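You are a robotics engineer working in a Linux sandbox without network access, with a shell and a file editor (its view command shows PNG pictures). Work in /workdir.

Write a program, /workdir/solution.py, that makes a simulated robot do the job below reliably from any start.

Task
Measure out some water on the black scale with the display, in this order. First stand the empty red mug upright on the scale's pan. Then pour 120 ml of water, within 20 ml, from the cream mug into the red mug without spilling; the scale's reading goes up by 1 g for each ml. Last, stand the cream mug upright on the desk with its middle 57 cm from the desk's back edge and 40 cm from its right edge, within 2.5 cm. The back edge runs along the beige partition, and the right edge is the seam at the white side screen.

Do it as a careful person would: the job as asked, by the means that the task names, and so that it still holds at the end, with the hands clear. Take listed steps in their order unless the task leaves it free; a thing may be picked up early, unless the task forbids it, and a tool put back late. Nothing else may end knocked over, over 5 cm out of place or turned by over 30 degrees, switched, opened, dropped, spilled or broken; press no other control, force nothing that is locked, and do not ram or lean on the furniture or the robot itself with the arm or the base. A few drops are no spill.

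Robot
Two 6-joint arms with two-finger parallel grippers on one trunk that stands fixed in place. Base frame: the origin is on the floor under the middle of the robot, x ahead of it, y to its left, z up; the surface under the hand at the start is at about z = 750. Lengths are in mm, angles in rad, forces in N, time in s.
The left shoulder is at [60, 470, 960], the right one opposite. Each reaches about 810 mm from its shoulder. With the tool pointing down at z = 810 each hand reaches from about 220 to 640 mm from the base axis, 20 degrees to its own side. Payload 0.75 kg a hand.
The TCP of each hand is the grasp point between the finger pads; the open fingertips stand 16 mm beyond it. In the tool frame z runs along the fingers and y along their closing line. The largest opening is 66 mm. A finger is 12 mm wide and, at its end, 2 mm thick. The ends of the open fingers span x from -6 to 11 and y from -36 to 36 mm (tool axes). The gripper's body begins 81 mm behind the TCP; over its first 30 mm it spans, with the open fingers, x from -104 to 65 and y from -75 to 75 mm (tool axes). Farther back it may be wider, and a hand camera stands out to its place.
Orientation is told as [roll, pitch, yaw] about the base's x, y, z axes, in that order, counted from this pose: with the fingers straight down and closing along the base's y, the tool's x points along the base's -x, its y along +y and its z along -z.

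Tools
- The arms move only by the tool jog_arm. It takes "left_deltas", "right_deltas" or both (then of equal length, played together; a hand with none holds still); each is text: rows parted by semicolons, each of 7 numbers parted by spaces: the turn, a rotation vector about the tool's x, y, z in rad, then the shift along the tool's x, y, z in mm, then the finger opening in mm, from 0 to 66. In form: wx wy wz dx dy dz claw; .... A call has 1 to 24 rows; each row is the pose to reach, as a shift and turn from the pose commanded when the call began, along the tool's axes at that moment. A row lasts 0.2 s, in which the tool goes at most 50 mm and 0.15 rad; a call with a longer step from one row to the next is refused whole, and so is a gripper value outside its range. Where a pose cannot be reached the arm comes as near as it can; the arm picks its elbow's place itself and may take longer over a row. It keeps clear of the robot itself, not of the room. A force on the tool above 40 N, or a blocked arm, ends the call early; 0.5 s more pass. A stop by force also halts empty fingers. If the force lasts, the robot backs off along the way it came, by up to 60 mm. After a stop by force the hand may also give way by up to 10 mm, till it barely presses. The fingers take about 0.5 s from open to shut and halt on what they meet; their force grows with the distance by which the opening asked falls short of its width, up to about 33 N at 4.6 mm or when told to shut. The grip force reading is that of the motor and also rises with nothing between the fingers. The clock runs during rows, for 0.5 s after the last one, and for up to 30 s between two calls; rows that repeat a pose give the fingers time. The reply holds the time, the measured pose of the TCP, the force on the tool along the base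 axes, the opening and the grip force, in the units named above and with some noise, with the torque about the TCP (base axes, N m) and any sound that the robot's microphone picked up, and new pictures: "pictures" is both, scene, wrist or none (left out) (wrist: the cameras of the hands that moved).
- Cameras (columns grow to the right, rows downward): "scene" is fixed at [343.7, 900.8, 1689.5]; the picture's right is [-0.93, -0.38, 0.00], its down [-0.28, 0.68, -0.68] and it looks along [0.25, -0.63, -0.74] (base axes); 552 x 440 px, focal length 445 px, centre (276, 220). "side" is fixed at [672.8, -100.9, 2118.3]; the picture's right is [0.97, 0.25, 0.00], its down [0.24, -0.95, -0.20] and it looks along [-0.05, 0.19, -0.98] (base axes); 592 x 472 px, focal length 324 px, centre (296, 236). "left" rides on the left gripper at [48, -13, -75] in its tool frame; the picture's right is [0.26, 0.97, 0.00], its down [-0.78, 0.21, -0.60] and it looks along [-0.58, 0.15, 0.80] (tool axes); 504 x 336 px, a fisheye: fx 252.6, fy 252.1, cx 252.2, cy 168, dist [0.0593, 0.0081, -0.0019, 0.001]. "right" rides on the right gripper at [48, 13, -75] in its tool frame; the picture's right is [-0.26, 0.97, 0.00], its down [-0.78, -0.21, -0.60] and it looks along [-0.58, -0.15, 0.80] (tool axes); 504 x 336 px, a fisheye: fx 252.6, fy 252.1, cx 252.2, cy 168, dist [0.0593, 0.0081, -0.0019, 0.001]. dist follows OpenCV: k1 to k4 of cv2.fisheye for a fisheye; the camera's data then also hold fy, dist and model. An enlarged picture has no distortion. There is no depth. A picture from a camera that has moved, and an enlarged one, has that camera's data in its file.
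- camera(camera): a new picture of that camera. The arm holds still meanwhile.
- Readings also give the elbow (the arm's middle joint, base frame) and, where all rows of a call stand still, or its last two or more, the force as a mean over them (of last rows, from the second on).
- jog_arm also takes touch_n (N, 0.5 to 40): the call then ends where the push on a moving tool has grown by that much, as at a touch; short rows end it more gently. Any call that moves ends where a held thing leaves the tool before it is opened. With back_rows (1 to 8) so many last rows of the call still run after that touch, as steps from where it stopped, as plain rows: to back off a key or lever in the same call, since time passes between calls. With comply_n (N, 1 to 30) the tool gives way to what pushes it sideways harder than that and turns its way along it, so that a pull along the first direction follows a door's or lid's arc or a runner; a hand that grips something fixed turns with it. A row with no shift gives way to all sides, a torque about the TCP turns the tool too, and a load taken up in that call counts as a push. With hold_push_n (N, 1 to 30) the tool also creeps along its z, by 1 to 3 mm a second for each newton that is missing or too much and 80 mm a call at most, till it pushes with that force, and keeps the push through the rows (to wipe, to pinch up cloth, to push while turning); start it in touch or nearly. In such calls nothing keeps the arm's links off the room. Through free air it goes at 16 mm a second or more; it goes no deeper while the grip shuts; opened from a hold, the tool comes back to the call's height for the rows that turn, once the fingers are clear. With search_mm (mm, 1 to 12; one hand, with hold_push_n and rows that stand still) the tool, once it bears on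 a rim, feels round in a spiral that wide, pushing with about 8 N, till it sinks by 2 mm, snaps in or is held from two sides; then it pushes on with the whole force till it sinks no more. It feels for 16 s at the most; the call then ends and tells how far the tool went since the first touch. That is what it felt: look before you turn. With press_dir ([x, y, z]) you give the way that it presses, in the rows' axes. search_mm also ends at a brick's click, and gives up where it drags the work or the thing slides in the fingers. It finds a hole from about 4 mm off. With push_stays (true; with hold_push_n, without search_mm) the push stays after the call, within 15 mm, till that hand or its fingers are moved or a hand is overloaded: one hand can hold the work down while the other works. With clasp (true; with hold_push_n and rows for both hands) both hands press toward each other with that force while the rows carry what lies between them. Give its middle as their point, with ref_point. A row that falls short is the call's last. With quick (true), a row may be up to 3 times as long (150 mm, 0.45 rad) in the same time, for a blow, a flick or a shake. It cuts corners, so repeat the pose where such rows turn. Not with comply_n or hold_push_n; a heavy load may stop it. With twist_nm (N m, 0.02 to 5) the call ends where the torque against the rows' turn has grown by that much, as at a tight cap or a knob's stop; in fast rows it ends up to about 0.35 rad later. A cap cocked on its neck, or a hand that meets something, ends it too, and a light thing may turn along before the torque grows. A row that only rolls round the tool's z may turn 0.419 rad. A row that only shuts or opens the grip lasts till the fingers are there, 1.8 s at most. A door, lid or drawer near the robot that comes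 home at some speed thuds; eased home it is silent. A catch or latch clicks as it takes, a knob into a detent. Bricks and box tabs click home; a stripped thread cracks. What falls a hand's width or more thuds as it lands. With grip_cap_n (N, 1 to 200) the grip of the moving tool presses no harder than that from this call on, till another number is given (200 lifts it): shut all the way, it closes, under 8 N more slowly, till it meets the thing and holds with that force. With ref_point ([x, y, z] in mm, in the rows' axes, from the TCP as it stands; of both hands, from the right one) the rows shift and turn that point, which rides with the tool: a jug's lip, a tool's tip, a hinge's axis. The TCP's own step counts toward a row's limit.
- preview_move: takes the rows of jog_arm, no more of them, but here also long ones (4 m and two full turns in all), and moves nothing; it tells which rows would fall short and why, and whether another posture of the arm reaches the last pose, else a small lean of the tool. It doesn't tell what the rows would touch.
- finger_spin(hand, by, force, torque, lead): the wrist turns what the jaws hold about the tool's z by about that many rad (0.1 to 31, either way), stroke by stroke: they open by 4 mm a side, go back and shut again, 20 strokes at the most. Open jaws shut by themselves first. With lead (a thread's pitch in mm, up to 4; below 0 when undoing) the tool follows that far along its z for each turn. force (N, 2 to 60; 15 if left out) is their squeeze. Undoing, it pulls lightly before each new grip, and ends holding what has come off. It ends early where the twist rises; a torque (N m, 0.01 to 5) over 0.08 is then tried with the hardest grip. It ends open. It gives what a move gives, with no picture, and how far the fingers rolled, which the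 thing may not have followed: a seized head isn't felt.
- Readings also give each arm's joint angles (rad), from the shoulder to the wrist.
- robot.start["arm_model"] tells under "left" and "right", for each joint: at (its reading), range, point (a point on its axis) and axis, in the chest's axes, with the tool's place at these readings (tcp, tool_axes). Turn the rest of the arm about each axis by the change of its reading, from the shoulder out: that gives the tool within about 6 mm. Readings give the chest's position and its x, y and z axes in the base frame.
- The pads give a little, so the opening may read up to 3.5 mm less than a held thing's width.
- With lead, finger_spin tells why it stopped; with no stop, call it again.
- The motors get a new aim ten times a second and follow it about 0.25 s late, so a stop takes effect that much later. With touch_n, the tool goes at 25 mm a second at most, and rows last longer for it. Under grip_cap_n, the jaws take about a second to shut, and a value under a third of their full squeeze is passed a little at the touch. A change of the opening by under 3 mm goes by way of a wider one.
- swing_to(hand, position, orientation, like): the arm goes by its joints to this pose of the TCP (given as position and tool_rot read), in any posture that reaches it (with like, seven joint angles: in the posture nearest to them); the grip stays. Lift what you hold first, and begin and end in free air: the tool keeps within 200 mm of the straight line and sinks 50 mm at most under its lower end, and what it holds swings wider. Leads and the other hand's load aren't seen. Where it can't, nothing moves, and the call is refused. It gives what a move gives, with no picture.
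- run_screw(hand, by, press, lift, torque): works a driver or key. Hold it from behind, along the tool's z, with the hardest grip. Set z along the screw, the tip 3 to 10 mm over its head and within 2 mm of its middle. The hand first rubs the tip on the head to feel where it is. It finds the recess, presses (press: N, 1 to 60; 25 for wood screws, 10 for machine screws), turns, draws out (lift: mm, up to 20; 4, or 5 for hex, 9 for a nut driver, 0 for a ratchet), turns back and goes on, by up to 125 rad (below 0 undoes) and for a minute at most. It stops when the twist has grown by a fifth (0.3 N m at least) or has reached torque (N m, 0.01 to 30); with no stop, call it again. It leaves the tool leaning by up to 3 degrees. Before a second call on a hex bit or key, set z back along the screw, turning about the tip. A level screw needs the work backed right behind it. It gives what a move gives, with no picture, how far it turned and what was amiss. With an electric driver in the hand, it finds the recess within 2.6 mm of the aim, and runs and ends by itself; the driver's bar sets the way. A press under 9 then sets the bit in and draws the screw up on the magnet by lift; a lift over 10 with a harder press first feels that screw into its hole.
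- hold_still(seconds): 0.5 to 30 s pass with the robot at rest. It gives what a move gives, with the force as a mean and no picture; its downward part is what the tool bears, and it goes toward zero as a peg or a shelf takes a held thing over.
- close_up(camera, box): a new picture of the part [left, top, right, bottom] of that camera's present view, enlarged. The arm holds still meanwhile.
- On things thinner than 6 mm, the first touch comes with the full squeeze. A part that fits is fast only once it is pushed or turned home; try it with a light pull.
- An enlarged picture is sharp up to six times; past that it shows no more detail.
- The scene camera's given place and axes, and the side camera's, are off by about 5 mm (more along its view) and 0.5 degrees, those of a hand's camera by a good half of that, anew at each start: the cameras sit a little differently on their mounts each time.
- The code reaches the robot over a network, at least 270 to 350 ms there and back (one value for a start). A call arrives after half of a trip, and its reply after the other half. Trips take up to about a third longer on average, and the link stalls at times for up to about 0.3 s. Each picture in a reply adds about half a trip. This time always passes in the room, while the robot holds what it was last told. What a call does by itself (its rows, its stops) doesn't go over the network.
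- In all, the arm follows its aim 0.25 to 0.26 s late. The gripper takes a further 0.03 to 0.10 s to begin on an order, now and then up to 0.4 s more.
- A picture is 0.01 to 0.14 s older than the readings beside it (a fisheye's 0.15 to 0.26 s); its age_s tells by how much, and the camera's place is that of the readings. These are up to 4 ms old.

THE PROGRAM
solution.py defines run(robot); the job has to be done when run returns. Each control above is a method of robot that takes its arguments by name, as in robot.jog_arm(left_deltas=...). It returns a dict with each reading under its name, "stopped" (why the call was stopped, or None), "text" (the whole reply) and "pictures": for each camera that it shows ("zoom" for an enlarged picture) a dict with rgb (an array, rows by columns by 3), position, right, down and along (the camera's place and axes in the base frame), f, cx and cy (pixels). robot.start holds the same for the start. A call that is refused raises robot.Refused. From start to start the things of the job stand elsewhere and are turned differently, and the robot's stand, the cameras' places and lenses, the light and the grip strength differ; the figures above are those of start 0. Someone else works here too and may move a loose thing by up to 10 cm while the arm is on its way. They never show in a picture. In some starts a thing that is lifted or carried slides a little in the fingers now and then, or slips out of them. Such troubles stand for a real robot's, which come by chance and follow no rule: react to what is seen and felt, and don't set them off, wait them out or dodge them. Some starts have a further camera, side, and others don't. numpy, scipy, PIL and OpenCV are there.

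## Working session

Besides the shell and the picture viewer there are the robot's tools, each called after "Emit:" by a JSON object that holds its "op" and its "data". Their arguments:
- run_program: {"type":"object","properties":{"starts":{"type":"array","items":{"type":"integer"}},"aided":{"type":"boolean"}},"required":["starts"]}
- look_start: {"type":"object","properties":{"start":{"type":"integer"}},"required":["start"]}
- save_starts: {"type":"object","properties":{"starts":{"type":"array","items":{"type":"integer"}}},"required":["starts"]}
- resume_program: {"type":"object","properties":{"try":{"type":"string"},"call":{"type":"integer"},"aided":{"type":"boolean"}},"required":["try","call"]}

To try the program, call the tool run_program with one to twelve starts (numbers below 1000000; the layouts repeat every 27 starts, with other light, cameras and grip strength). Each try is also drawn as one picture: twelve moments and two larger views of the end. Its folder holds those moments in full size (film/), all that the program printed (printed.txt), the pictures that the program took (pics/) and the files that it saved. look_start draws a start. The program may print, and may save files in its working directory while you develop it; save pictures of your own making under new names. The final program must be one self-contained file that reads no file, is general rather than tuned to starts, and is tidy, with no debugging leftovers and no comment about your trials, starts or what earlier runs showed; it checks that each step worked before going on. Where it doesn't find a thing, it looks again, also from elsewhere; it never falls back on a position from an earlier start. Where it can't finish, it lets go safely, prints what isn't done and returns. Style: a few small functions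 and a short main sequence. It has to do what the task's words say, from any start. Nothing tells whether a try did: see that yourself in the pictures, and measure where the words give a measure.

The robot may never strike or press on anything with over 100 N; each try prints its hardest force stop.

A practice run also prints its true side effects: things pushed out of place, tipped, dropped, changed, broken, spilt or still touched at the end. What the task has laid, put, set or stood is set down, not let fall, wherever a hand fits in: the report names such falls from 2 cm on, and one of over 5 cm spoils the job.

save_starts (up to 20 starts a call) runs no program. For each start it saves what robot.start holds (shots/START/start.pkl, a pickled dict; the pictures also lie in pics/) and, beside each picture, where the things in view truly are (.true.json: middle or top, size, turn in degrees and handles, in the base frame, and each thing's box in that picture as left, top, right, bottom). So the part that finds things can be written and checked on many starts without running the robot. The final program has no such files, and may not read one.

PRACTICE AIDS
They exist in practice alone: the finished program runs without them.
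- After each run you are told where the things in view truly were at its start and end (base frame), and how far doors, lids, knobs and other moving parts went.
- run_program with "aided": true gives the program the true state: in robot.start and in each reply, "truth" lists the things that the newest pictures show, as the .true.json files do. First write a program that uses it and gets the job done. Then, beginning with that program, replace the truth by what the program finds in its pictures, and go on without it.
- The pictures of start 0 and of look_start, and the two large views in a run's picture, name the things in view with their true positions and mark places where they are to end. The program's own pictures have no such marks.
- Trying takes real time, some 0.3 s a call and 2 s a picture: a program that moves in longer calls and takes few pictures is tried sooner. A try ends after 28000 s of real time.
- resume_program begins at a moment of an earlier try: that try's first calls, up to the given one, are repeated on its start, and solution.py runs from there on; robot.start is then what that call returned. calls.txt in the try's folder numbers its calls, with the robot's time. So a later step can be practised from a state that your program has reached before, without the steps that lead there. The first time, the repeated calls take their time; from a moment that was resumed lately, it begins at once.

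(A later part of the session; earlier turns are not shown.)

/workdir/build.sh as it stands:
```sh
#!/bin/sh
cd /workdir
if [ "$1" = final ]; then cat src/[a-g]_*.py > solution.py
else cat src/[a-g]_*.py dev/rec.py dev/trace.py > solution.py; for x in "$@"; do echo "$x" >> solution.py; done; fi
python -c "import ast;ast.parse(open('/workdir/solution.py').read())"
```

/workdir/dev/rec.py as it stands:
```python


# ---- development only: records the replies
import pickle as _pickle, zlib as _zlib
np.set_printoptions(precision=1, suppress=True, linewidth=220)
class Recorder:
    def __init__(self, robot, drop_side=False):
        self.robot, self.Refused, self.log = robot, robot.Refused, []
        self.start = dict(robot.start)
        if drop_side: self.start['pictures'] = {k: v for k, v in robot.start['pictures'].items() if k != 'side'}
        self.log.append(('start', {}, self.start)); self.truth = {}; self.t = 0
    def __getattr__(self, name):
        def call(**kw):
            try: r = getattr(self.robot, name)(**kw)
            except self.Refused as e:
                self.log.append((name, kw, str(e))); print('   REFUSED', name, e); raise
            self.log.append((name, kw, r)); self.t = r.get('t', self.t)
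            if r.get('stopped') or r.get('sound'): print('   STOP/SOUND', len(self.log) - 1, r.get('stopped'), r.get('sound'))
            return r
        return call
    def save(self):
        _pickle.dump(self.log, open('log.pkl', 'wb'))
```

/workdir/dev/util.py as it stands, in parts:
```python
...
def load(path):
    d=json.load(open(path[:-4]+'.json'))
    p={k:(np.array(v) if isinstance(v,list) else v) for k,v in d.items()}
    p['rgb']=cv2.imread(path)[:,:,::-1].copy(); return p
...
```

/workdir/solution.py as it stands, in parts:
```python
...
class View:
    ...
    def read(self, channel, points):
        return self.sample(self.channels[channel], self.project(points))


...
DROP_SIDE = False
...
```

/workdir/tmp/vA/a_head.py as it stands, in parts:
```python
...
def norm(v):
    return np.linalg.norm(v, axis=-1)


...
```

Emit:
{"op": "run_program", "data": {"starts": [217,90,189,1035,243,191], "aided": true}}

```text
start 217: the program ran to its end; ended at 424 s after 251 calls; force stops 0; side effects: none; picture: runs/048_start217/film.png
truly, at the start (base frame, mm): mug middle [425.0, 11.0, 797.0], turned 39.0 degrees; post scale pan top [592.0, 73.0, 768.0], turned -135.0 degrees; mug middle [528.0, -158.0, 797.0], turned -135.0 degrees; spare desk top [757.0, -35.0, 750.0], turned -135.0 degrees; post scale tare button middle [479.0, 107.0, 769.0], slid to -0.0 (shut 0.0, open 2.0); eraser middle [346.0, -190.0, 756.0], turned -135.0 degrees; usb stick middle [297.0, -113.0, 754.0], turned -95.0 degrees; post scale middle [579.0, 86.0, 759.0], turned -135.0 degrees
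truly, at the end (base frame, mm): mug middle [586.0, 99.0, 815.0], turned 55.0 degrees; post scale pan top [592.0, 73.0, 768.0], turned -135.0 degrees; mug middle [490.0, -61.0, 797.0], turned -69.0 degrees; spare desk top [757.0, -35.0, 750.0], turned -135.0 degrees; eraser middle [346.0, -190.0, 756.0], turned -135.0 degrees; usb stick middle [297.0, -113.0, 754.0], turned -95.0 degrees
truly, parts that move: post scale tare button slides from 0 (shut) to 2 (open) mm: -0 at the start, -0 to -0 on the way, -0 at the end
Done: standing the red mug on the scale.
Done: pouring 120 ml (118 ml weighed).
Done: standing the cream mug on its mark.

start 90: the program ran to its end; ended at 416 s after 229 calls; force stops 0; side effects: none; picture: runs/048_start90/film.png
truly, at the start (base frame, mm): mug middle [377.0, -2.0, 797.0], turned 163.0 degrees; post scale pan top [600.0, 64.0, 768.0], turned -135.0 degrees; mug middle [431.0, -127.0, 797.0], turned -135.0 degrees; spare desk top [757.0, -35.0, 750.0], turned -135.0 degrees; eraser middle [354.0, -199.0, 756.0], turned -135.0 degrees; usb stick middle [297.0, -113.0, 754.0], turned -95.0 degrees; post scale tare button middle [488.0, 99.0, 769.0], slid to -0.0 (shut 0.0, open 2.0); memo sheet middle [594.0, -410.0, 750.0], its own corners [[559.0, -287.0, 750.0], [466.0, -402.0, 750.0], [629.0, -534.0, 751.0], [722.0, -419.0, 751.0]], 100% lying open
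truly, at the end (base frame, mm): mug middle [566.0, 80.0, 815.0], turned 173.0 degrees; post scale pan top [600.0, 64.0, 768.0], turned -135.0 degrees; mug middle [485.0, -64.0, 797.0], turned -92.0 degrees; spare desk top [757.0, -35.0, 750.0], turned -135.0 degrees; front left aerial middle [379.0, -656.0, 799.0], turned to 63.7 degrees (shut 0.0, open 75.0); router power plug middle [298.0, -689.0, 777.0], turned -144.0 degrees; sticky note middle [287.0, -760.0, 814.0], turned -133.0 degrees; left aerial middle [382.0, -755.0, 835.0], turned to -11.8 degrees (shut 0.0, open -75.0); network plug middle [216.0, -740.0, 779.0], turned -144.0 degrees; wi-fi button middle [238.0, -796.0, 814.0], slid to -0.0 (shut 0.0, open 2.0); front right aerial middle [158.0, -789.0, 820.0], turned to -16.2 degrees (shut 0.0, open -75.0); rear left aerial middle [414.0, -777.0, 824.0], turned to -0.4 degrees (shut 0.0, open 75.0); pairing button middle [216.0, -813.0, 814.0], slid to -0.0 (shut 0.0, open 2.0); eraser middle [354.0, -199.0, 756.0], turned -135.0 degrees
truly, parts that move: post scale tare button slides from 0 (shut) to 2 (open) mm: -0 at the start, -0 to -0 on the way, -0 at the end; front left aerial turns from 0 (shut) to 75 (open) degrees: 63.7 at the start, 63.7 to 63.7 on the way, 63.7 at the end; router power button slides from 0 (shut) to 2 (open) mm: -0 at the start, -0 to -0 on the way, -0 at the end; left aerial turns from 0 (shut) to -75 (open) degrees: -11.8 at the start, -11.8 to -11.8 on the way, -11.8 at the end; wi-fi button slides from 0 (shut) to 2 (open) mm: -0 at the start, -0 to -0 on the way, -0 at the end; front right aerial turns from 0 (shut) to -75 (open) degrees: -16.2 at the start, -16.2 to -16.2 on the way, -16.2 at the end; rear left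 aerial turns from 0 (shut) to 75 (open) degrees: -0.4 at the start, -0.4 to -0.4 on the way, -0.4 at the end; pairing button slides from 0 (shut) to 2 (open) mm: -0 at the start, -0 to -0 on the way, -0 at the end
Done: standing the red mug on the scale.
Done: pouring 120 ml (108 ml weighed).
Done: standing the cream mug on its mark.

start 189: the program ran to its end; ended at 450 s after 247 calls; force stops 0; side effects: none; picture: runs/048_start189/film.png
truly, at the start (base frame, mm): mug middle [470.0, 107.0, 797.0], turned -16.0 degrees; post scale pan top [672.0, 134.0, 768.0], turned -135.0 degrees; mug middle [545.0, -117.0, 797.0], turned -135.0 degrees; spare desk top [827.0, 36.0, 750.0], turned -135.0 degrees; usb stick middle [368.0, -42.0, 754.0], turned -95.0 degrees; eraser middle [426.0, -129.0, 756.0], turned -135.0 degrees
truly, at the end (base frame, mm): mug middle [673.0, 151.0, 815.0], turned 28.0 degrees; post scale pan top [672.0, 134.0, 768.0], turned -135.0 degrees; mug middle [563.0, 9.0, 797.0], turned -64.0 degrees; spare desk top [827.0, 36.0, 750.0], turned -135.0 degrees; router power plug middle [368.0, -618.0, 777.0], turned -144.0 degrees; front right aerial middle [229.0, -719.0, 820.0], turned to -16.2 degrees (shut 0.0, open -75.0); sticky note middle [358.0, -689.0, 814.0], turned -133.0 degrees; network plug middle [287.0, -669.0, 779.0], turned -144.0 degrees; front left aerial middle [450.0, -585.0, 799.0], turned to 63.7 degrees (shut 0.0, open 75.0); left aerial middle [452.0, -684.0, 835.0], turned to -11.8 degrees (shut 0.0, open -75.0); rear left aerial middle [485.0, -706.0, 824.0], turned to -0.4 degrees (shut 0.0, open 75.0); wireless router middle [374.0, -746.0, 782.0], turned -144.0 degrees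; right aerial middle [262.0, -811.0, 824.0], turned to -5.1 degrees (shut 0.0, open -75.0)
truly, parts that move: front right aerial turns from 0 (shut) to -75 (open) degrees: -16.2 at the start, -16.2 to -16.2 on the way, -16.2 at the end; router power button slides from 0 (shut) to 2 (open) mm: -0 at the start, -0 to -0 on the way, -0 at the end; front left aerial turns from 0 (shut) to 75 (open) degrees: 63.7 at the start, 63.7 to 63.7 on the way, 63.7 at the end; left aerial turns from 0 (shut) to -75 (open) degrees: -11.8 at the start, -11.8 to -11.8 on the way, -11.8 at the end; rear left aerial turns from 0 (shut) to 75 (open) degrees: -0.4 at the start, -0.4 to -0.4 on the way, -0.4 at the end; right aerial turns from 0 (shut) to -75 (open) degrees: -5.1 at the start, -5.1 to -5.1 on the way, -5.1 at the end; post scale tare button slides from 0 (shut) to 2 (open) mm: -0 at the start, -0 to -0 on the way, -0 at the end
Done: standing the red mug on the scale.
Done: pouring 120 ml (127 ml weighed).
Done: standing the cream mug on its mark.

start 1035: the program ran to its end; ended at 428 s after 248 calls; force stops 0; side effects: none; picture: runs/048_start1035/film.png
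truly, at the start (base frame, mm): mug middle [377.0, -2.0, 797.0], turned 163.0 degrees; post scale pan top [600.0, 64.0, 768.0], turned -135.0 degrees; mug middle [431.0, -127.0, 797.0], turned -135.0 degrees; spare desk top [757.0, -35.0, 750.0], turned -135.0 degrees; usb stick middle [297.0, -113.0, 754.0], turned -95.0 degrees; eraser middle [354.0, -199.0, 756.0], turned -135.0 degrees; post scale tare button middle [488.0, 99.0, 769.0], slid to -0.0 (shut 0.0, open 2.0)
truly, at the end (base frame, mm): mug middle [569.0, 77.0, 815.0], turned 179.0 degrees; post scale pan top [600.0, 64.0, 768.0], turned -135.0 degrees; mug middle [485.0, -65.0, 797.0], turned -89.0 degrees; spare desk top [757.0, -35.0, 750.0], turned -135.0 degrees; front left aerial middle [379.0, -656.0, 799.0], turned to 63.7 degrees (shut 0.0, open 75.0); router power plug middle [298.0, -689.0, 777.0], turned -144.0 degrees; sticky note middle [287.0, -760.0, 814.0], turned -133.0 degrees; left aerial middle [382.0, -755.0, 835.0], turned to -11.8 degrees (shut 0.0, open -75.0); network plug middle [216.0, -740.0, 779.0], turned -144.0 degrees; wi-fi button middle [238.0, -796.0, 814.0], slid to -0.0 (shut 0.0, open 2.0); front right aerial middle [158.0, -789.0, 820.0], turned to -16.2 degrees (shut 0.0, open -75.0); rear left aerial middle [414.0, -777.0, 824.0], turned to -0.4 degrees (shut 0.0, open 75.0); pairing button middle [216.0, -813.0, 814.0], slid to -0.0 (shut 0.0, open 2.0); eraser middle [354.0, -199.0, 756.0], turned -135.0 degrees
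truly, parts that move: post scale tare button slides from 0 (shut) to 2 (open) mm: -0 at the start, -0 to -0 on the way, -0 at the end; front left aerial turns from 0 (shut) to 75 (open) degrees: 63.7 at the start, 63.7 to 63.7 on the way, 63.7 at the end; left aerial turns from 0 (shut) to -75 (open) degrees: -11.8 at the start, -11.8 to -11.8 on the way, -11.8 at the end; wi-fi button slides from 0 (shut) to 2 (open) mm: -0 at the start, -0 to -0 on the way, -0 at the end; front right aerial turns from 0 (shut) to -75 (open) degrees: -16.2 at the start, -16.2 to -16.2 on the way, -16.2 at the end; rear left aerial turns from 0 (shut) to 75 (open) degrees: -0.4 at the start, -0.4 to -0.4 on the way, -0.4 at the end; pairing button slides from 0 (shut) to 2 (open) mm: -0 at the start, -0 to -0 on the way, -0 at the end
Done: standing the red mug on the scale.
Done: pouring 120 ml (127 ml weighed).
Done: standing the cream mug on its mark.

start 243: the program ran to its end; ended at 419 s after 231 calls; force stops 0; side effects: none; picture: runs/048_start243/film.png
truly, at the start (base frame, mm): mug middle [470.0, 107.0, 797.0], turned -16.0 degrees; post scale pan top [672.0, 134.0, 768.0], turned -135.0 degrees; mug middle [545.0, -117.0, 797.0], turned -135.0 degrees; spare desk top [827.0, 36.0, 750.0], turned -135.0 degrees; usb stick middle [368.0, -42.0, 754.0], turned -95.0 degrees; eraser middle [426.0, -129.0, 756.0], turned -135.0 degrees; post scale tare button middle [559.0, 169.0, 769.0], slid to -0.0 (shut 0.0, open 2.0)
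truly, at the end (base frame, mm): mug middle [673.0, 152.0, 815.0], turned 32.0 degrees; post scale pan top [672.0, 134.0, 768.0], turned -135.0 degrees; mug middle [557.0, 4.0, 797.0], turned -62.0 degrees; spare desk top [827.0, 36.0, 750.0], turned -135.0 degrees; router power plug middle [368.0, -618.0, 777.0], turned -144.0 degrees; front right aerial middle [229.0, -719.0, 820.0], turned to -16.2 degrees (shut 0.0, open -75.0); sticky note middle [358.0, -689.0, 814.0], turned -133.0 degrees; network plug middle [287.0, -669.0, 779.0], turned -144.0 degrees; front left aerial middle [450.0, -585.0, 799.0], turned to 63.7 degrees (shut 0.0, open 75.0); pairing button middle [286.0, -742.0, 814.0], slid to -0.0 (shut 0.0, open 2.0); left aerial middle [452.0, -684.0, 835.0], turned to -11.8 degrees (shut 0.0, open -75.0); rear left aerial middle [485.0, -706.0, 824.0], turned to -0.4 degrees (shut 0.0, open 75.0); wireless router middle [374.0, -746.0, 782.0], turned -144.0 degrees; right aerial middle [262.0, -811.0, 824.0], turned to -5.1 degrees (shut 0.0, open -75.0)
truly, parts that move: post scale tare button slides from 0 (shut) to 2 (open) mm: -0 at the start, -0 to -0 on the way, -0 at the end; front right aerial turns from 0 (shut) to -75 (open) degrees: -16.2 at the start, -16.2 to -16.2 on the way, -16.2 at the end; front left aerial turns from 0 (shut) to 75 (open) degrees: 63.7 at the start, 63.7 to 63.7 on the way, 63.7 at the end; wi-fi button slides from 0 (shut) to 2 (open) mm: -0 at the start, -0 to -0 on the way, -0 at the end; left aerial turns from 0 (shut) to -75 (open) degrees: -11.8 at the start, -11.8 to -11.8 on the way, -11.8 at the end; pairing button slides from 0 (shut) to 2 (open) mm: -0 at the start, -0 to -0 on the way, -0 at the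 end; rear left aerial turns from 0 (shut) to 75 (open) degrees: -0.4 at the start, -0.4 to -0.4 on the way, -0.4 at the end; right aerial turns from 0 (shut) to -75 (open) degrees: -5.1 at the start, -5.1 to -5.1 on the way, -5.1 at the end
Done: standing the red mug on the scale.
Done: pouring 120 ml (108 ml weighed).
Done: standing the cream mug on its mark.

start 191: the program ran to its end; ended at 563 s after 302 calls; force stops 1, the hardest at 40 N; side effects: none; picture: runs/048_start191/film.png
truly, at the start (base frame, mm): mug middle [382.0, 31.0, 797.0], turned 73.0 degrees; post scale pan top [612.0, 53.0, 768.0], turned -135.0 degrees; mug middle [513.0, -187.0, 797.0], turned -135.0 degrees; spare desk top [757.0, -35.0, 750.0], turned -135.0 degrees; usb stick middle [297.0, -113.0, 754.0], turned -95.0 degrees; eraser middle [366.0, -210.0, 756.0], turned -135.0 degrees; post scale tare button middle [499.0, 88.0, 769.0], slid to -0.0 (shut 0.0, open 2.0); post scale middle [599.0, 66.0, 759.0], turned -135.0 degrees
truly, at the end (base frame, mm): mug middle [620.0, 73.0, 815.0], turned 34.0 degrees; post scale pan top [612.0, 53.0, 768.0], turned -135.0 degrees; mug middle [485.0, -60.0, 797.0], turned -105.0 degrees; spare desk top [757.0, -35.0, 750.0], turned -135.0 degrees; front left aerial middle [379.0, -656.0, 799.0], turned to 63.7 degrees (shut 0.0, open 75.0); router power plug middle [298.0, -689.0, 777.0], turned -144.0 degrees; sticky note middle [287.0, -760.0, 814.0], turned -133.0 degrees; left aerial middle [382.0, -755.0, 835.0], turned to -11.8 degrees (shut 0.0, open -75.0); network plug middle [216.0, -740.0, 779.0], turned -144.0 degrees; front right aerial middle [158.0, -789.0, 820.0], turned to -16.2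 degrees (shut 0.0, open -75.0); wi-fi button middle [238.0, -796.0, 814.0], slid to -0.0 (shut 0.0, open 2.0); eraser middle [366.0, -210.0, 756.0], turned -135.0 degrees; rear left aerial middle [414.0, -777.0, 824.0], turned to -0.4 degrees (shut 0.0, open 75.0)
truly, parts that move: post scale tare button slides from 0 (shut) to 2 (open) mm: -0 at the start, -0 to -0 on the way, -0 at the end; front left aerial turns from 0 (shut) to 75 (open) degrees: 63.7 at the start, 63.7 to 63.7 on the way, 63.7 at the end; router power button slides from 0 (shut) to 2 (open) mm: -0 at the start, -0 to -0 on the way, -0 at the end; left aerial turns from 0 (shut) to -75 (open) degrees: -11.8 at the start, -11.8 to -11.8 on the way, -11.8 at the end; wi-fi button slides from 0 (shut) to 2 (open) mm: -0 at the start, -0 to -0 on the way, -0 at the end; front right aerial turns from 0 (shut) to -75 (open) degrees: -16.2 at the start, -16.2 to -16.2 on the way, -16.2 at the end; rear left aerial turns from 0 (shut) to 75 (open) degrees: -0.4 at the start, -0.4 to -0.4 on the way, -0.4 at the end; pairing button slides from 0 (shut) to 2 (open) mm: -0 at the start, -0 to -0 on the way, -0 at the end
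   STOP/SOUND 175 stopped in row 4 (left hand): the force on the tool passed its limit at 40 N (the readings are from after the stop); the commanded pose is now the measured one None
Trying again, since the left arm did not get there (stopped in row 4 (left hand): the force on the tool passed its limit at 40 N (the readings are from after the stop); the commanded pose is now the measured one).
Done: standing the red mug on the scale.
Done: pouring 120 ml (127 ml weighed).
Done: standing the cream mug on its mark.
```

```bash
cd /workdir; grep -n -B9 -A6 '!!!' runs/048_start191/trace.txt | sed -e 's/| scale[^|]*//' -e 's/| play.*//' | cut -c1-200; cd dev; python - <<'E'
import pickle,numpy as np
np.set_printoptions(precision=2,suppress=True,linewidth=200)
for run,rng in (('048_start191',range(160,182)),('045_start178',range(143,163))):
    log=pickle.load(open(f'/workdir/runs/{run}/log.pkl','rb')); print(run)
    for i in rng:
        n,k,r=log[i]
        if n in('jog_arm','swing_to'): print(i,n,len(k.get('left_deltas','').split(';')),'pos',np.array(r['left_position']),'F',np.array(r['left_ft_force']),'q',np.delete(r['left_joint angles'],2),bool(r['stopped']))
E
```

```text
45-[140 t=  251] relay True inf
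46-[149 t=  274] look sc si le | red mug sisc [5 0 1] h2| cream mug lesi [ 3 -1  0] h2 
47-[154 t=  280] look sc si le | red mug sisc [5 1 1] h2| cream mug scsi [ 4 -2  0] h2 
48-[154 t=  280] TAKE cream left [348.7 -35.8 822.9] lean 45 facing -100 grip-handle -70
49-[155 t=  284] settle left [348.7 -35.8 864.9] [1.9 0.9 0.1] [-0.  0.  0.] elbow 1.49 M 0.92
50-[158 t=  291] lifted [-1.7  2.4 32. ] M 1.23
51-[162 t=  293] look sc si le | red mug sisc [5 1 1] h2| cream mug sile [ 7 -3  0] h19 tilt 13.5/14 hold r38 bite12 lean31 roll2 gap 5.8 raw 11 
52-[162 t=  293] route [[380, -56, 794], [487, 55, 794], [487, 55, 839]]
53-[172 t=  313] look sc si le ri | red mug sirisc [5 1 1] h2| cream mug scsileri [8 4 2] h18 tilt 6.2/6 hold r39 bite9 lean25 roll1 gap 4.7 raw 10 
54:[176 t=  324] !!! Mishap the left arm did not get there (stopped in row 4 (left hand): the force on the tool passed its limit at 40 N (the readings are from after the stop); the commanded pose is n
55-[181 t=  344] route [[485, 54, 793], [387, -32, 793], [387, -32, 770]]
56-[184 t=  354] SET cream mug [386.9 -32.4 749.9] handle -105 skew 0
57-[185 t=  357] settle left [348.2 -28.7 848.3] [ 0.7 -0.7  0.4] [-0.1 -0.2 -0.2] elbow 1.3 M 1.27
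58-[194 t=  376] look sc si | red mug sisc [4 2 1] h3| cream mug sisc [2 0 0] h-2
59-[197 t=  381] display left (0, np.float32(0.0))
60-[198 t=  381] display scene (300, np.float32(0.9255558))
048_start191
163 jog_arm 6 pos [353.3 -30.3 884.7] F [-1.8  2.4 -7. ] q [ 0.84  0.6   1.5   0.99  0.74 -1.54] False
164 jog_arm 21 pos [466.8  27.2 881.3] F [ 1.5 -2.3 -5.6] q [ 0.86  0.63  1.33 -0.16  0.67  0.36] False
165 jog_arm 7 pos [467.6  26.2 925.6] F [ 7.3 -8.5 -5.1] q [ 0.86  0.58  1.26 -0.14  0.78  0.33] False
166 jog_arm 1 pos [467.5  26.5 925.7] F [ 4.6 -5.4 -6.1] q [ 0.86  0.58  1.26 -0.14  0.78  0.33] False
173 jog_arm 7 pos [466.2  26.6 926.9] F [-13.4  14.2 -10.4] q [ 0.87  0.65  1.1  -0.13  0.99  0.36] False
174 jog_arm 17 pos [572.2  13.  973.9] F [ 2.8 -1.5 -4.8] q [ 0.61  0.81  0.82  0.59  0.85 -0.06] False
175 jog_arm 5 pos [569.9  12.2 970.3] F [-12.    7.4  -4. ] q [ 0.61  0.81  0.83  0.59  0.85 -0.06] True
176 swing_to 1 pos [569.5  12.8 969.6] F [-9.1  6.2 -9.1] q [ 0.61  0.81  0.83  0.59  0.85 -0.06] False
177 jog_arm 1 pos [569.6  13.  970.6] F [-4.7  3.2 -8.7] q [ 0.61  0.81  0.83  0.59  0.86 -0.06] False
178 jog_arm 23 pos [436.1  26.1 971.7] F [ 0.4  0.4 -5.2] q [ 0.61  0.81  0.83  0.84  1.5  -0.85] False
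179 jog_arm 24 pos [464.7  25.4 930.8] F [-18.2  21.   -8.6] q [ 0.84  0.62  1.13 -0.02  0.96  0.22] False
180 jog_arm 9 pos [467.4  25.5 928.5] F [-2.4  3.6 -7.3] q [ 0.87  0.65  1.1  -0.13  0.99  0.37] False
181 jog_arm 4 pos [467.5  25.4 928.7] F [-1.6  3.5 -6.9] q [ 0.87  0.65  1.1  -0.13  0.99  0.37] False
045_start178
143 jog_arm 13 pos [433.8  23.3 918.2] F [-2.2  3.2 -7.7] q [ 0.88  0.47  1.52 -0.01  0.5  -0.16] False
144 jog_arm 17 pos [543.6  -3.8 958.7] F [ 16.9 -11.7  -3.4] q [ 0.62  0.74  1.09  1.01  0.68 -0.85] False
150 jog_arm 13 pos [553.7  -2.4 968.7] F [ 16.1 -11.6  -1. ] q [ 0.63  0.85  0.75  0.59  0.95 -0.09] False
156 jog_arm 7 pos [555.3  -0.6 961.8] F [-26.3  18.3  -7.6] q [ 0.61  0.93  0.61  0.62  1.08 -0.11] True
157 swing_to 1 pos [556.2   0.6 960.1] F [ 5.3 -4.8 -5. ] q [ 0.61  0.93  0.61  0.61  1.08 -0.11] False
158 jog_arm 1 pos [556.1   0.8 960.3] F [ 5.2 -4.9 -4.9] q [ 0.61  0.93  0.61  0.61  1.08 -0.11] False
159 jog_arm 23 pos [430.7  47.1 959. ] F [-21.6  13.5 -12.2] q [ 0.61  0.93  0.6   0.76  1.75 -0.81] False
160 jog_arm 24 pos [432.8  49.2 953.9] F [-27.8  18.3  -8.1] q [ 0.61  0.92  0.63  0.73  1.73 -0.8 ] True
161 swing_to 1 pos [433.6  50.2 953.6] F [-8.   4.8 -9.1] q [ 0.61  0.92  0.63  0.72  1.73 -0.79] False
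162 jog_arm 4 pos [433.9  50.5 953.2] F [12.5 -8.1 -3.4] q [ 0.61  0.92  0.63  0.72  1.73 -0.79] False
```

```bash
cd /workdir/dev; python - <<'E'
import glob,pickle,numpy as np
rows=[]
for d in sorted(glob.glob('/workdir/runs/0[34]*_start*')):
    if d.split('/')[-1][:3]<'038': continue
    try: log=pickle.load(open(d+'/log.pkl','rb'))
    except Exception: continue
    best=None; stop=False; F=0
    for n,k,r in log:
        if n=='jog_arm' and isinstance(r,dict) and 'left_deltas' in k:
            e=r['left_joint angles'][3]; best=e if best is None else min(best,e); F=max(F,np.linalg.norm(r['left_ft_force']))
            stop|='force' in str(r['stopped'])
    rows.append((round(best,2),round(F),d.split('/')[-1].replace('_start','/'),'STOP' if stop else ''))
rows.sort(); print(len(rows)); print(*[' '.join(map(str,r)) for r in rows[:24]],sep=' | ')
E
```

```text
63
0.6 34 045/178 STOP | 0.78 26 039/205  | 0.79 24 038/189  | 0.79 29 048/191 STOP | 0.8 22 048/243  | 0.82 20 044/271  | 0.84 23 040/225  | 0.84 24 048/1035  | 0.85 20 038/178  | 0.85 21 039/190  | 0.85 22 045/137  | 0.85 23 040/270  | 0.85 24 041/232  | 0.85 24 045/232  | 0.85 25 040/232  | 0.86 18 040/137  | 0.86 19 045/225  | 0.86 19 048/217  | 0.86 21 039/189  | 0.86 23 041/191  | 0.86 24 041/198  | 0.86 24 045/117  | 0.86 25 039/216  | 0.86 25 041/270 
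```

```bash
cd /workdir; rm -rf old/src19; cp -r src old/src19; ./build.sh final; python -m pyflakes solution.py 2>&1 | head; python -m pycodestyle --max-line-length=120 solution.py 2>&1 | head; python - <<'E'
import re,ast
s=open('/workdir/solution.py').read()
print('triple blank runs:',len(re.findall(r'\n\n\n\n',s)),' long lines:',sum(len(l)>120 for l in s.splitlines()),' lines:',s.count('\n'))
names=set(re.findall(r'\b[A-Za-z_]\w*\b',s))
print('used once:',[n.name for n in ast.walk(ast.parse(s)) if isinstance(n,(ast.FunctionDef,ast.ClassDef)) and len(re.findall(r'\b'+n.name+r'\b',s))==1],[n for n in names if n.isupper() and len(n)>2 and len(re.findall(r'\b'+n+r'\b',s))==1])
print([l for l in s.splitlines() if re.search(r'truth|open\(|pickle|DROP_SIDE|imwrite',l)])
E
md5sum solution.py
```

```text
python3.13: No module named pyflakes
python3.13: No module named pycodestyle
triple blank runs: 0  long lines: 0  lines: 1585
used once: [] ['TM_CCOEFF_NORMED', 'INTER_LINEAR']
[]
2a72d90c6e89cf7ae154c8a763774510  solution.py
```

Emit:
{"op": "run_program", "data": {"starts": [1053,1054,1055,1062,1069,1080,1081,1082]}}

```text
start 1053: the program ran to its end; ended at 455 s after 260 calls; force stops 0; side effects: none; picture: runs/049_start1053/film.png
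truly, at the start (base frame, mm): mug middle [470.0, 107.0, 797.0], turned -16.0 degrees; post scale pan top [672.0, 134.0, 768.0], turned -135.0 degrees; mug middle [545.0, -117.0, 797.0], turned -135.0 degrees; spare desk top [827.0, 36.0, 750.0], turned -135.0 degrees; usb stick middle [368.0, -42.0, 754.0], turned -95.0 degrees; eraser middle [426.0, -129.0, 756.0], turned -135.0 degrees; post scale tare button middle [559.0, 169.0, 769.0], slid to -0.0 (shut 0.0, open 2.0)
truly, at the end (base frame, mm): mug middle [669.0, 151.0, 815.0], turned 17.0 degrees; post scale pan top [672.0, 134.0, 768.0], turned -135.0 degrees; mug middle [558.0, 8.0, 797.0], turned -63.0 degrees; spare desk top [827.0, 36.0, 750.0], turned -135.0 degrees; front right aerial middle [229.0, -719.0, 820.0], turned to -16.2 degrees (shut 0.0, open -75.0); router power plug middle [368.0, -618.0, 777.0], turned -144.0 degrees; sticky note middle [358.0, -689.0, 814.0], turned -133.0 degrees; network plug middle [287.0, -669.0, 779.0], turned -144.0 degrees; front left aerial middle [450.0, -585.0, 799.0], turned to 63.7 degrees (shut 0.0, open 75.0); left aerial middle [452.0, -684.0, 835.0], turned to -11.8 degrees (shut 0.0, open -75.0); rear left aerial middle [485.0, -706.0, 824.0], turned to -0.4 degrees (shut 0.0, open 75.0); wireless router middle [374.0, -746.0, 782.0], turned -144.0 degrees; right aerial middle [262.0, -811.0, 824.0], turned to -5.1 degrees (shut 0.0, open -75.0)
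truly, parts that move: post scale tare button slides from 0 (shut) to 2 (open) mm: -0 at the start, -0 to -0 on the way, -0 at the end; front right aerial turns from 0 (shut) to -75 (open) degrees: -16.2 at the start, -16.2 to -16.2 on the way, -16.2 at the end; front left aerial turns from 0 (shut) to 75 (open) degrees: 63.7 at the start, 63.7 to 63.7 on the way, 63.7 at the end; left aerial turns from 0 (shut) to -75 (open) degrees: -11.8 at the start, -11.8 to -11.8 on the way, -11.8 at the end; rear left aerial turns from 0 (shut) to 75 (open) degrees: -0.4 at the start, -0.4 to -0.4 on the way, -0.4 at the end; right aerial turns from 0 (shut) to -75 (open) degrees: -5.1 at the start, -5.1 to -5.1 on the way, -5.1 at the end
Done: standing the red mug on the scale.
Done: pouring 120 ml (126 ml weighed).
Done: standing the cream mug on its mark.

start 1054: the program ran to its end; ended at 432 s after 255 calls; force stops 0; side effects: none; picture: runs/049_start1054/film.png
truly, at the start (base frame, mm): mug middle [425.0, 11.0, 797.0], turned 39.0 degrees; post scale pan top [592.0, 73.0, 768.0], turned -135.0 degrees; mug middle [528.0, -158.0, 797.0], turned -135.0 degrees; spare desk top [757.0, -35.0, 750.0], turned -135.0 degrees; post scale tare button middle [479.0, 107.0, 769.0], slid to -0.0 (shut 0.0, open 2.0); usb stick middle [297.0, -113.0, 754.0], turned -95.0 degrees; eraser middle [346.0, -190.0, 756.0], turned -135.0 degrees; post scale middle [579.0, 86.0, 759.0], turned -135.0 degrees
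truly, at the end (base frame, mm): mug middle [582.0, 103.0, 815.0], turned 69.0 degrees; post scale pan top [592.0, 73.0, 768.0], turned -135.0 degrees; mug middle [488.0, -64.0, 797.0], turned -74.0 degrees; spare desk top [757.0, -35.0, 750.0], turned -135.0 degrees; front left aerial middle [379.0, -656.0, 799.0], turned to 63.7 degrees (shut 0.0, open 75.0); router power plug middle [298.0, -689.0, 777.0], turned -144.0 degrees; sticky note middle [287.0, -760.0, 814.0], turned -133.0 degrees; left aerial middle [382.0, -755.0, 835.0], turned to -11.8 degrees (shut 0.0, open -75.0); network plug middle [216.0, -740.0, 779.0], turned -144.0 degrees; front right aerial middle [158.0, -789.0, 820.0], turned to -16.2 degrees (shut 0.0, open -75.0); wi-fi button middle [238.0, -796.0, 814.0], slid to -0.0 (shut 0.0, open 2.0); rear left aerial middle [414.0, -777.0, 824.0], turned to -0.4 degrees (shut 0.0, open 75.0); pairing button middle [216.0, -813.0, 814.0], slid to -0.0 (shut 0.0, open 2.0)
truly, parts that move: post scale tare button slides from 0 (shut) to 2 (open) mm: -0 at the start, -0 to -0 on the way, -0 at the end; front left aerial turns from 0 (shut) to 75 (open) degrees: 63.7 at the start, 63.7 to 63.7 on the way, 63.7 at the end; left aerial turns from 0 (shut) to -75 (open) degrees: -11.8 at the start, -11.8 to -11.8 on the way, -11.8 at the end; front right aerial turns from 0 (shut) to -75 (open) degrees: -16.2 at the start, -16.2 to -16.2 on the way, -16.2 at the end; rear left aerial turns from 0 (shut) to 75 (open) degrees: -0.4 at the start, -0.4 to -0.4 on the way, -0.4 at the end; wi-fi button slides from 0 (shut) to 2 (open) mm: -0 at the start, -0 to -0 on the way, -0 at the end; pairing button slides from 0 (shut) to 2 (open) mm: -0 at the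 start, -0 to -0 on the way, -0 at the end
Done: standing the red mug on the scale.
Done: pouring 120 ml (128 ml weighed).
Done: standing the cream mug on its mark.

start 1055: the program ran to its end; ended at 1094 s after 593 calls; force stops 0; side effects: mug tipped; spilled 171 ml or g; spilled 32 ml, which were soaked up; something was spilt; picture: runs/049_start1055/film.png
truly, at the start (base frame, mm): mug middle [382.0, 31.0, 797.0], turned 73.0 degrees; post scale pan top [612.0, 53.0, 768.0], turned -135.0 degrees; mug middle [513.0, -187.0, 797.0], turned -135.0 degrees; spare desk top [757.0, -35.0, 750.0], turned -135.0 degrees; usb stick middle [297.0, -113.0, 754.0], turned -95.0 degrees; eraser middle [366.0, -210.0, 756.0], turned -135.0 degrees; post scale tare button middle [499.0, 88.0, 769.0], slid to -0.0 (shut 0.0, open 2.0)
truly, at the end (base frame, mm): mug middle [595.0, 84.0, 815.0], turned 89.0 degrees; post scale pan top [612.0, 53.0, 768.0], turned -135.0 degrees; mug middle [461.0, -60.0, 781.0], turned -73.0 degrees; spare desk top [757.0, -35.0, 750.0], turned -135.0 degrees; front left aerial middle [379.0, -656.0, 799.0], turned to 63.7 degrees (shut 0.0, open 75.0); router power plug middle [298.0, -689.0, 777.0], turned -144.0 degrees; sticky note middle [287.0, -760.0, 814.0], turned -133.0 degrees; left aerial middle [382.0, -755.0, 835.0], turned to -11.8 degrees (shut 0.0, open -75.0); network plug middle [216.0, -740.0, 779.0], turned -144.0 degrees; front right aerial middle [158.0, -789.0, 820.0], turned to -16.2 degrees (shut 0.0, open -75.0); wi-fi button middle [238.0, -796.0, 814.0], slid to -0.0 (shut 0.0, open 2.0); eraser middle [366.0, -210.0, 756.0], turned -135.0 degrees; rear left aerial middle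 [414.0, -777.0, 824.0], turned to -0.4 degrees (shut 0.0, open 75.0)
truly, parts that move: post scale tare button slides from 0 (shut) to 2 (open) mm: -0 at the start, -0 to -0 on the way, -0 at the end; front left aerial turns from 0 (shut) to 75 (open) degrees: 63.7 at the start, 63.7 to 63.7 on the way, 63.7 at the end; router power button slides from 0 (shut) to 2 (open) mm: -0 at the start, -0 to -0 on the way, -0 at the end; left aerial turns from 0 (shut) to -75 (open) degrees: -11.8 at the start, -11.8 to -11.8 on the way, -11.8 at the end; wi-fi button slides from 0 (shut) to 2 (open) mm: -0 at the start, -0 to -0 on the way, -0 at the end; front right aerial turns from 0 (shut) to -75 (open) degrees: -16.2 at the start, -16.2 to -16.2 on the way, -16.2 at the end; rear left aerial turns from 0 (shut) to 75 (open) degrees: -0.4 at the start, -0.4 to -0.4 on the way, -0.4 at the end; pairing button slides from 0 (shut) to 2 (open) mm: -0 at the start, -0 to -0 on the way, -0 at the end
Trying again, since the left arm did not get there (stopped in row 15 (left hand): the held thing left the tool; the commanded pose is now the measured one).
Trying again, since the fingers missed the rim of the cream mug.
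Trying again, since the fingers missed the rim of the cream mug.
Trying again, since the fingers missed the rim of the cream mug.
Trying again, since the fingers missed the rim of the cream mug.
Trying again, since the fingers missed the rim of the cream mug.
Trying again, since the fingers missed the rim of the cream mug.
Giving up, since the fingers missed the rim of the cream mug.
Done: standing the red mug on the scale.
Not done: pouring 120 ml (0 ml weighed).
Not done: standing the cream mug on its mark.

start 1062: the program ran to its end; ended at 903 s after 512 calls; force stops 0; side effects: none; picture: runs/049_start1062/film.png
truly, at the start (base frame, mm): mug middle [377.0, -2.0, 797.0], turned 163.0 degrees; post scale pan top [600.0, 64.0, 768.0], turned -135.0 degrees; mug middle [431.0, -127.0, 797.0], turned -135.0 degrees; spare desk top [757.0, -35.0, 750.0], turned -135.0 degrees; post scale tare button middle [488.0, 99.0, 769.0], slid to -0.0 (shut 0.0, open 2.0); usb stick middle [297.0, -113.0, 754.0], turned -95.0 degrees; eraser middle [354.0, -199.0, 756.0], turned -135.0 degrees; post scale middle [588.0, 77.0, 759.0], turned -135.0 degrees
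truly, at the end (base frame, mm): mug middle [595.0, 72.0, 815.0], turned -155.0 degrees; post scale pan top [600.0, 64.0, 768.0], turned -135.0 degrees; mug middle [477.0, -56.0, 797.0], turned 156.0 degrees; spare desk top [757.0, -35.0, 750.0], turned -135.0 degrees; front left aerial middle [379.0, -656.0, 799.0], turned to 63.7 degrees (shut 0.0, open 75.0); router power plug middle [298.0, -689.0, 777.0], turned -144.0 degrees; sticky note middle [287.0, -760.0, 814.0], turned -133.0 degrees; left aerial middle [382.0, -755.0, 835.0], turned to -11.8 degrees (shut 0.0, open -75.0); network plug middle [216.0, -740.0, 779.0], turned -144.0 degrees; wi-fi button middle [238.0, -796.0, 814.0], slid to -0.0 (shut 0.0, open 2.0); front right aerial middle [158.0, -789.0, 820.0], turned to -16.2 degrees (shut 0.0, open -75.0); rear left aerial middle [414.0, -777.0, 824.0], turned to -0.4 degrees (shut 0.0, open 75.0); pairing button middle [216.0, -813.0, 814.0], slid to -0.0 (shut 0.0, open 2.0)
truly, parts that move: post scale tare button slides from 0 (shut) to 2 (open) mm: -0 at the start, -0 to -0 on the way, -0 at the end; front left aerial turns from 0 (shut) to 75 (open) degrees: 63.7 at the start, 63.7 to 63.7 on the way, 63.7 at the end; router power button slides from 0 (shut) to 2 (open) mm: -0 at the start, -0 to -0 on the way, -0 at the end; left aerial turns from 0 (shut) to -75 (open) degrees: -11.8 at the start, -11.8 to -11.8 on the way, -11.8 at the end; wi-fi button slides from 0 (shut) to 2 (open) mm: -0 at the start, -0 to -0 on the way, -0 at the end; front right aerial turns from 0 (shut) to -75 (open) degrees: -16.2 at the start, -16.2 to -16.2 on the way, -16.2 at the end; rear left aerial turns from 0 (shut) to 75 (open) degrees: -0.4 at the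 start, -0.4 to -0.4 on the way, -0.4 at the end; pairing button slides from 0 (shut) to 2 (open) mm: -0 at the start, -0 to -0 on the way, -0 at the end
Trying again, since the red mug is no longer where it was.
Trying again, since the red mug cannot be reached with this hold.
Trying again, since the red mug cannot be reached with this hold.
Trying again, since the red mug cannot be reached with this hold.
Trying again, since the red mug cannot be reached with this hold.
Trying again, since the red mug cannot be reached with this hold.
Done: standing the red mug on the scale.
Done: pouring 120 ml (122 ml weighed).
Done: standing the cream mug on its mark.

start 1069: the program ran to its end; ended at 406 s after 228 calls; force stops 0; side effects: none; picture: runs/049_start1069/film.png
truly, at the start (base frame, mm): mug middle [401.0, 30.0, 797.0], turned -62.0 degrees; post scale pan top [611.0, 54.0, 768.0], turned -135.0 degrees; mug middle [489.0, -209.0, 797.0], turned -135.0 degrees; spare desk top [757.0, -35.0, 750.0], turned -135.0 degrees; usb stick middle [297.0, -113.0, 754.0], turned -95.0 degrees; eraser middle [365.0, -209.0, 756.0], turned -135.0 degrees; post scale tare button middle [499.0, 88.0, 769.0], slid to -0.0 (shut 0.0, open 2.0); post scale middle [598.0, 66.0, 759.0], turned -135.0 degrees
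truly, at the end (base frame, mm): mug middle [616.0, 70.0, 815.0], turned 22.0 degrees; post scale pan top [611.0, 54.0, 768.0], turned -135.0 degrees; mug middle [486.0, -64.0, 797.0], turned -69.0 degrees; spare desk top [757.0, -35.0, 750.0], turned -135.0 degrees; front left aerial middle [379.0, -656.0, 799.0], turned to 63.7 degrees (shut 0.0, open 75.0); router power plug middle [298.0, -689.0, 777.0], turned -144.0 degrees; sticky note middle [287.0, -760.0, 814.0], turned -133.0 degrees; left aerial middle [382.0, -755.0, 835.0], turned to -11.8 degrees (shut 0.0, open -75.0); network plug middle [216.0, -740.0, 779.0], turned -144.0 degrees; front right aerial middle [158.0, -789.0, 820.0], turned to -16.2 degrees (shut 0.0, open -75.0); wi-fi button middle [238.0, -796.0, 814.0], slid to -0.0 (shut 0.0, open 2.0); pairing button middle [216.0, -813.0, 814.0], slid to -0.0 (shut 0.0, open 2.0); rear left aerial middle [414.0, -777.0, 824.0], turned to -0.4 degrees (shut 0.0, open 75.0); eraser middle [365.0, -209.0, 756.0], turned -135.0 degrees
truly, parts that move: post scale tare button slides from 0 (shut) to 2 (open) mm: -0 at the start, -0 to -0 on the way, -0 at the end; front left aerial turns from 0 (shut) to 75 (open) degrees: 63.7 at the start, 63.7 to 63.7 on the way, 63.7 at the end; router power button slides from 0 (shut) to 2 (open) mm: -0 at the start, -0 to -0 on the way, -0 at the end; left aerial turns from 0 (shut) to -75 (open) degrees: -11.8 at the start, -11.8 to -11.8 on the way, -11.8 at the end; front right aerial turns from 0 (shut) to -75 (open) degrees: -16.2 at the start, -16.2 to -16.2 on the way, -16.2 at the end; rear left aerial turns from 0 (shut) to 75 (open) degrees: -0.4 at the start, -0.4 to -0.4 on the way, -0.4 at the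 end; wi-fi button slides from 0 (shut) to 2 (open) mm: -0 at the start, -0 to -0 on the way, -0 at the end; pairing button slides from 0 (shut) to 2 (open) mm: -0 at the start, -0 to -0 on the way, -0 at the end
Done: standing the red mug on the scale.
Done: pouring 120 ml (108 ml weighed).
Done: standing the cream mug on its mark.

start 1080: the program ran to its end; ended at 774 s after 433 calls; force stops 0; side effects: mug tipped; spilled 202 ml or g; usb was pushed out of place; something was spilt; picture: runs/049_start1080/film.png
truly, at the start (base frame, mm): mug middle [470.0, 107.0, 797.0], turned -16.0 degrees; post scale pan top [672.0, 134.0, 768.0], turned -135.0 degrees; mug middle [545.0, -117.0, 797.0], turned -135.0 degrees; spare desk top [827.0, 36.0, 750.0], turned -135.0 degrees; usb stick middle [368.0, -42.0, 754.0], turned -95.0 degrees; eraser middle [426.0, -129.0, 756.0], turned -135.0 degrees; post scale tare button middle [559.0, 169.0, 769.0], slid to -0.0 (shut 0.0, open 2.0)
truly, at the end (base frame, mm): mug middle [672.0, 152.0, 815.0], turned 6.0 degrees; post scale pan top [672.0, 134.0, 768.0], turned -135.0 degrees; mug middle [323.0, -36.0, 781.0], turned -61.0 degrees; spare desk top [827.0, 36.0, 750.0], turned -135.0 degrees; front right aerial middle [229.0, -719.0, 820.0], turned to -16.2 degrees (shut 0.0, open -75.0); router power plug middle [368.0, -618.0, 777.0], turned -144.0 degrees; sticky note middle [358.0, -689.0, 814.0], turned -133.0 degrees; router power button middle [350.0, -641.0, 779.0], slid to -0.0 (shut 0.0, open 2.0); network plug middle [287.0, -669.0, 779.0], turned -144.0 degrees; front left aerial middle [450.0, -585.0, 799.0], turned to 63.7 degrees (shut 0.0, open 75.0); pairing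 button middle [286.0, -742.0, 814.0], slid to -0.0 (shut 0.0, open 2.0); left aerial middle [452.0, -684.0, 835.0], turned to -11.8 degrees (shut 0.0, open -75.0); rear left aerial middle [485.0, -706.0, 824.0], turned to -0.4 degrees (shut 0.0, open 75.0); right aerial middle [262.0, -811.0, 824.0], turned to -5.1 degrees (shut 0.0, open -75.0); wireless router middle [374.0, -746.0, 782.0], turned -144.0 degrees
truly, parts that move: post scale tare button slides from 0 (shut) to 2 (open) mm: -0 at the start, -0 to -0 on the way, -0 at the end; front right aerial turns from 0 (shut) to -75 (open) degrees: -16.2 at the start, -16.2 to -16.2 on the way, -16.2 at the end; front left aerial turns from 0 (shut) to 75 (open) degrees: 63.7 at the start, 63.7 to 63.7 on the way, 63.7 at the end; left aerial turns from 0 (shut) to -75 (open) degrees: -11.8 at the start, -11.8 to -11.8 on the way, -11.8 at the end; rear left aerial turns from 0 (shut) to 75 (open) degrees: -0.4 at the start, -0.4 to -0.4 on the way, -0.4 at the end; right aerial turns from 0 (shut) to -75 (open) degrees: -5.1 at the start, -5.1 to -5.1 on the way, -5.1 at the end; router power button slides from 0 (shut) to 2 (open) mm: -0 at the start, -0 to -0 on the way, -0 at the end; wi-fi button slides from 0 (shut) to 2 (open) mm: -0 at the start, -0 to -0 on the way, -0 at the end
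Trying again, since the left arm did not get there (stopped in row 12 (left hand): the held thing left the tool; the commanded pose is now the measured one).
Trying again, since the fingers missed the rim of the cream mug.
Trying again, since the fingers missed the rim of the cream mug.
Trying again, since the fingers missed the rim of the cream mug.
Trying again, since the fingers missed the rim of the cream mug.
Trying again, since the fingers missed the rim of the cream mug.
Trying again, since the fingers missed the rim of the cream mug.
Giving up, since the fingers missed the rim of the cream mug.
Done: standing the red mug on the scale.
Not done: pouring 120 ml (0 ml weighed).
Not done: standing the cream mug on its mark.

start 1081: the program ran to its end; ended at 413 s after 237 calls; force stops 0; side effects: none; picture: runs/049_start1081/film.png
truly, at the start (base frame, mm): mug middle [425.0, 11.0, 797.0], turned 39.0 degrees; post scale pan top [592.0, 73.0, 768.0], turned -135.0 degrees; mug middle [528.0, -158.0, 797.0], turned -135.0 degrees; spare desk top [757.0, -35.0, 750.0], turned -135.0 degrees; post scale tare button middle [479.0, 107.0, 769.0], slid to -0.0 (shut 0.0, open 2.0); eraser middle [346.0, -190.0, 756.0], turned -135.0 degrees; usb stick middle [297.0, -113.0, 754.0], turned -95.0 degrees; post scale middle [579.0, 86.0, 759.0], turned -135.0 degrees
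truly, at the end (base frame, mm): mug middle [582.0, 102.0, 815.0], turned 73.0 degrees; post scale pan top [592.0, 73.0, 768.0], turned -135.0 degrees; mug middle [486.0, -63.0, 797.0], turned -75.0 degrees; spare desk top [757.0, -35.0, 750.0], turned -135.0 degrees; front left aerial middle [379.0, -656.0, 799.0], turned to 63.7 degrees (shut 0.0, open 75.0); router power plug middle [298.0, -689.0, 777.0], turned -144.0 degrees; sticky note middle [287.0, -760.0, 814.0], turned -133.0 degrees; left aerial middle [382.0, -755.0, 835.0], turned to -11.8 degrees (shut 0.0, open -75.0); network plug middle [216.0, -740.0, 779.0], turned -144.0 degrees; front right aerial middle [158.0, -789.0, 820.0], turned to -16.2 degrees (shut 0.0, open -75.0); wi-fi button middle [238.0, -796.0, 814.0], slid to -0.0 (shut 0.0, open 2.0); rear left aerial middle [414.0, -777.0, 824.0], turned to -0.4 degrees (shut 0.0, open 75.0); pairing button middle [216.0, -813.0, 814.0], slid to -0.0 (shut 0.0, open 2.0); eraser middle [346.0, -190.0, 756.0], turned -135.0 degrees
truly, parts that move: post scale tare button slides from 0 (shut) to 2 (open) mm: -0 at the start, -0 to -0 on the way, -0 at the end; front left aerial turns from 0 (shut) to 75 (open) degrees: 63.7 at the start, 63.7 to 63.7 on the way, 63.7 at the end; router power button slides from 0 (shut) to 2 (open) mm: -0 at the start, -0 to -0 on the way, -0 at the end; left aerial turns from 0 (shut) to -75 (open) degrees: -11.8 at the start, -11.8 to -11.8 on the way, -11.8 at the end; wi-fi button slides from 0 (shut) to 2 (open) mm: -0 at the start, -0 to -0 on the way, -0 at the end; front right aerial turns from 0 (shut) to -75 (open) degrees: -16.2 at the start, -16.2 to -16.2 on the way, -16.2 at the end; rear left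 aerial turns from 0 (shut) to 75 (open) degrees: -0.4 at the start, -0.4 to -0.4 on the way, -0.4 at the end; pairing button slides from 0 (shut) to 2 (open) mm: -0 at the start, -0 to -0 on the way, -0 at the end
Done: standing the red mug on the scale.
Done: pouring 120 ml (132 ml weighed).
Done: standing the cream mug on its mark.

start 1082: the program ran to its end; ended at 440 s after 254 calls; force stops 0; side effects: none; picture: runs/049_start1082/film.png
truly, at the start (base frame, mm): mug middle [382.0, 31.0, 797.0], turned 73.0 degrees; post scale pan top [612.0, 53.0, 768.0], turned -135.0 degrees; mug middle [513.0, -187.0, 797.0], turned -135.0 degrees; spare desk top [757.0, -35.0, 750.0], turned -135.0 degrees; usb stick middle [297.0, -113.0, 754.0], turned -95.0 degrees; eraser middle [366.0, -210.0, 756.0], turned -135.0 degrees; post scale tare button middle [499.0, 88.0, 769.0], slid to -0.0 (shut 0.0, open 2.0); post scale middle [599.0, 66.0, 759.0], turned -135.0 degrees
truly, at the end (base frame, mm): mug middle [595.0, 83.0, 815.0], turned 92.0 degrees; post scale pan top [612.0, 53.0, 768.0], turned -135.0 degrees; mug middle [486.0, -64.0, 797.0], turned -87.0 degrees; spare desk top [757.0, -35.0, 750.0], turned -135.0 degrees; front left aerial middle [379.0, -656.0, 799.0], turned to 63.7 degrees (shut 0.0, open 75.0); router power plug middle [298.0, -689.0, 777.0], turned -144.0 degrees; sticky note middle [287.0, -760.0, 814.0], turned -133.0 degrees; left aerial middle [382.0, -755.0, 835.0], turned to -11.8 degrees (shut 0.0, open -75.0); network plug middle [216.0, -740.0, 779.0], turned -144.0 degrees; front right aerial middle [158.0, -789.0, 820.0], turned to -16.2 degrees (shut 0.0, open -75.0); wi-fi button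 middle [238.0, -796.0, 814.0], slid to -0.0 (shut 0.0, open 2.0); eraser middle [366.0, -210.0, 756.0], turned -135.0 degrees; rear left aerial middle [414.0, -777.0, 824.0], turned to -0.4 degrees (shut 0.0, open 75.0)
truly, parts that move: post scale tare button slides from 0 (shut) to 2 (open) mm: -0 at the start, -0 to -0 on the way, -0 at the end; front left aerial turns from 0 (shut) to 75 (open) degrees: 63.7 at the start, 63.7 to 63.7 on the way, 63.7 at the end; router power button slides from 0 (shut) to 2 (open) mm: -0 at the start, -0 to -0 on the way, -0 at the end; left aerial turns from 0 (shut) to -75 (open) degrees: -11.8 at the start, -11.8 to -11.8 on the way, -11.8 at the end; wi-fi button slides from 0 (shut) to 2 (open) mm: -0 at the start, -0 to -0 on the way, -0 at the end; front right aerial turns from 0 (shut) to -75 (open) degrees: -16.2 at the start, -16.2 to -16.2 on the way, -16.2 at the end; rear left aerial turns from 0 (shut) to 75 (open) degrees: -0.4 at the start, -0.4 to -0.4 on the way, -0.4 at the end; pairing button slides from 0 (shut) to 2 (open) mm: -0 at the start, -0 to -0 on the way, -0 at the end
Done: standing the red mug on the scale.
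Done: pouring 120 ml (129 ml weighed).
Done: standing the cream mug on its mark.
```

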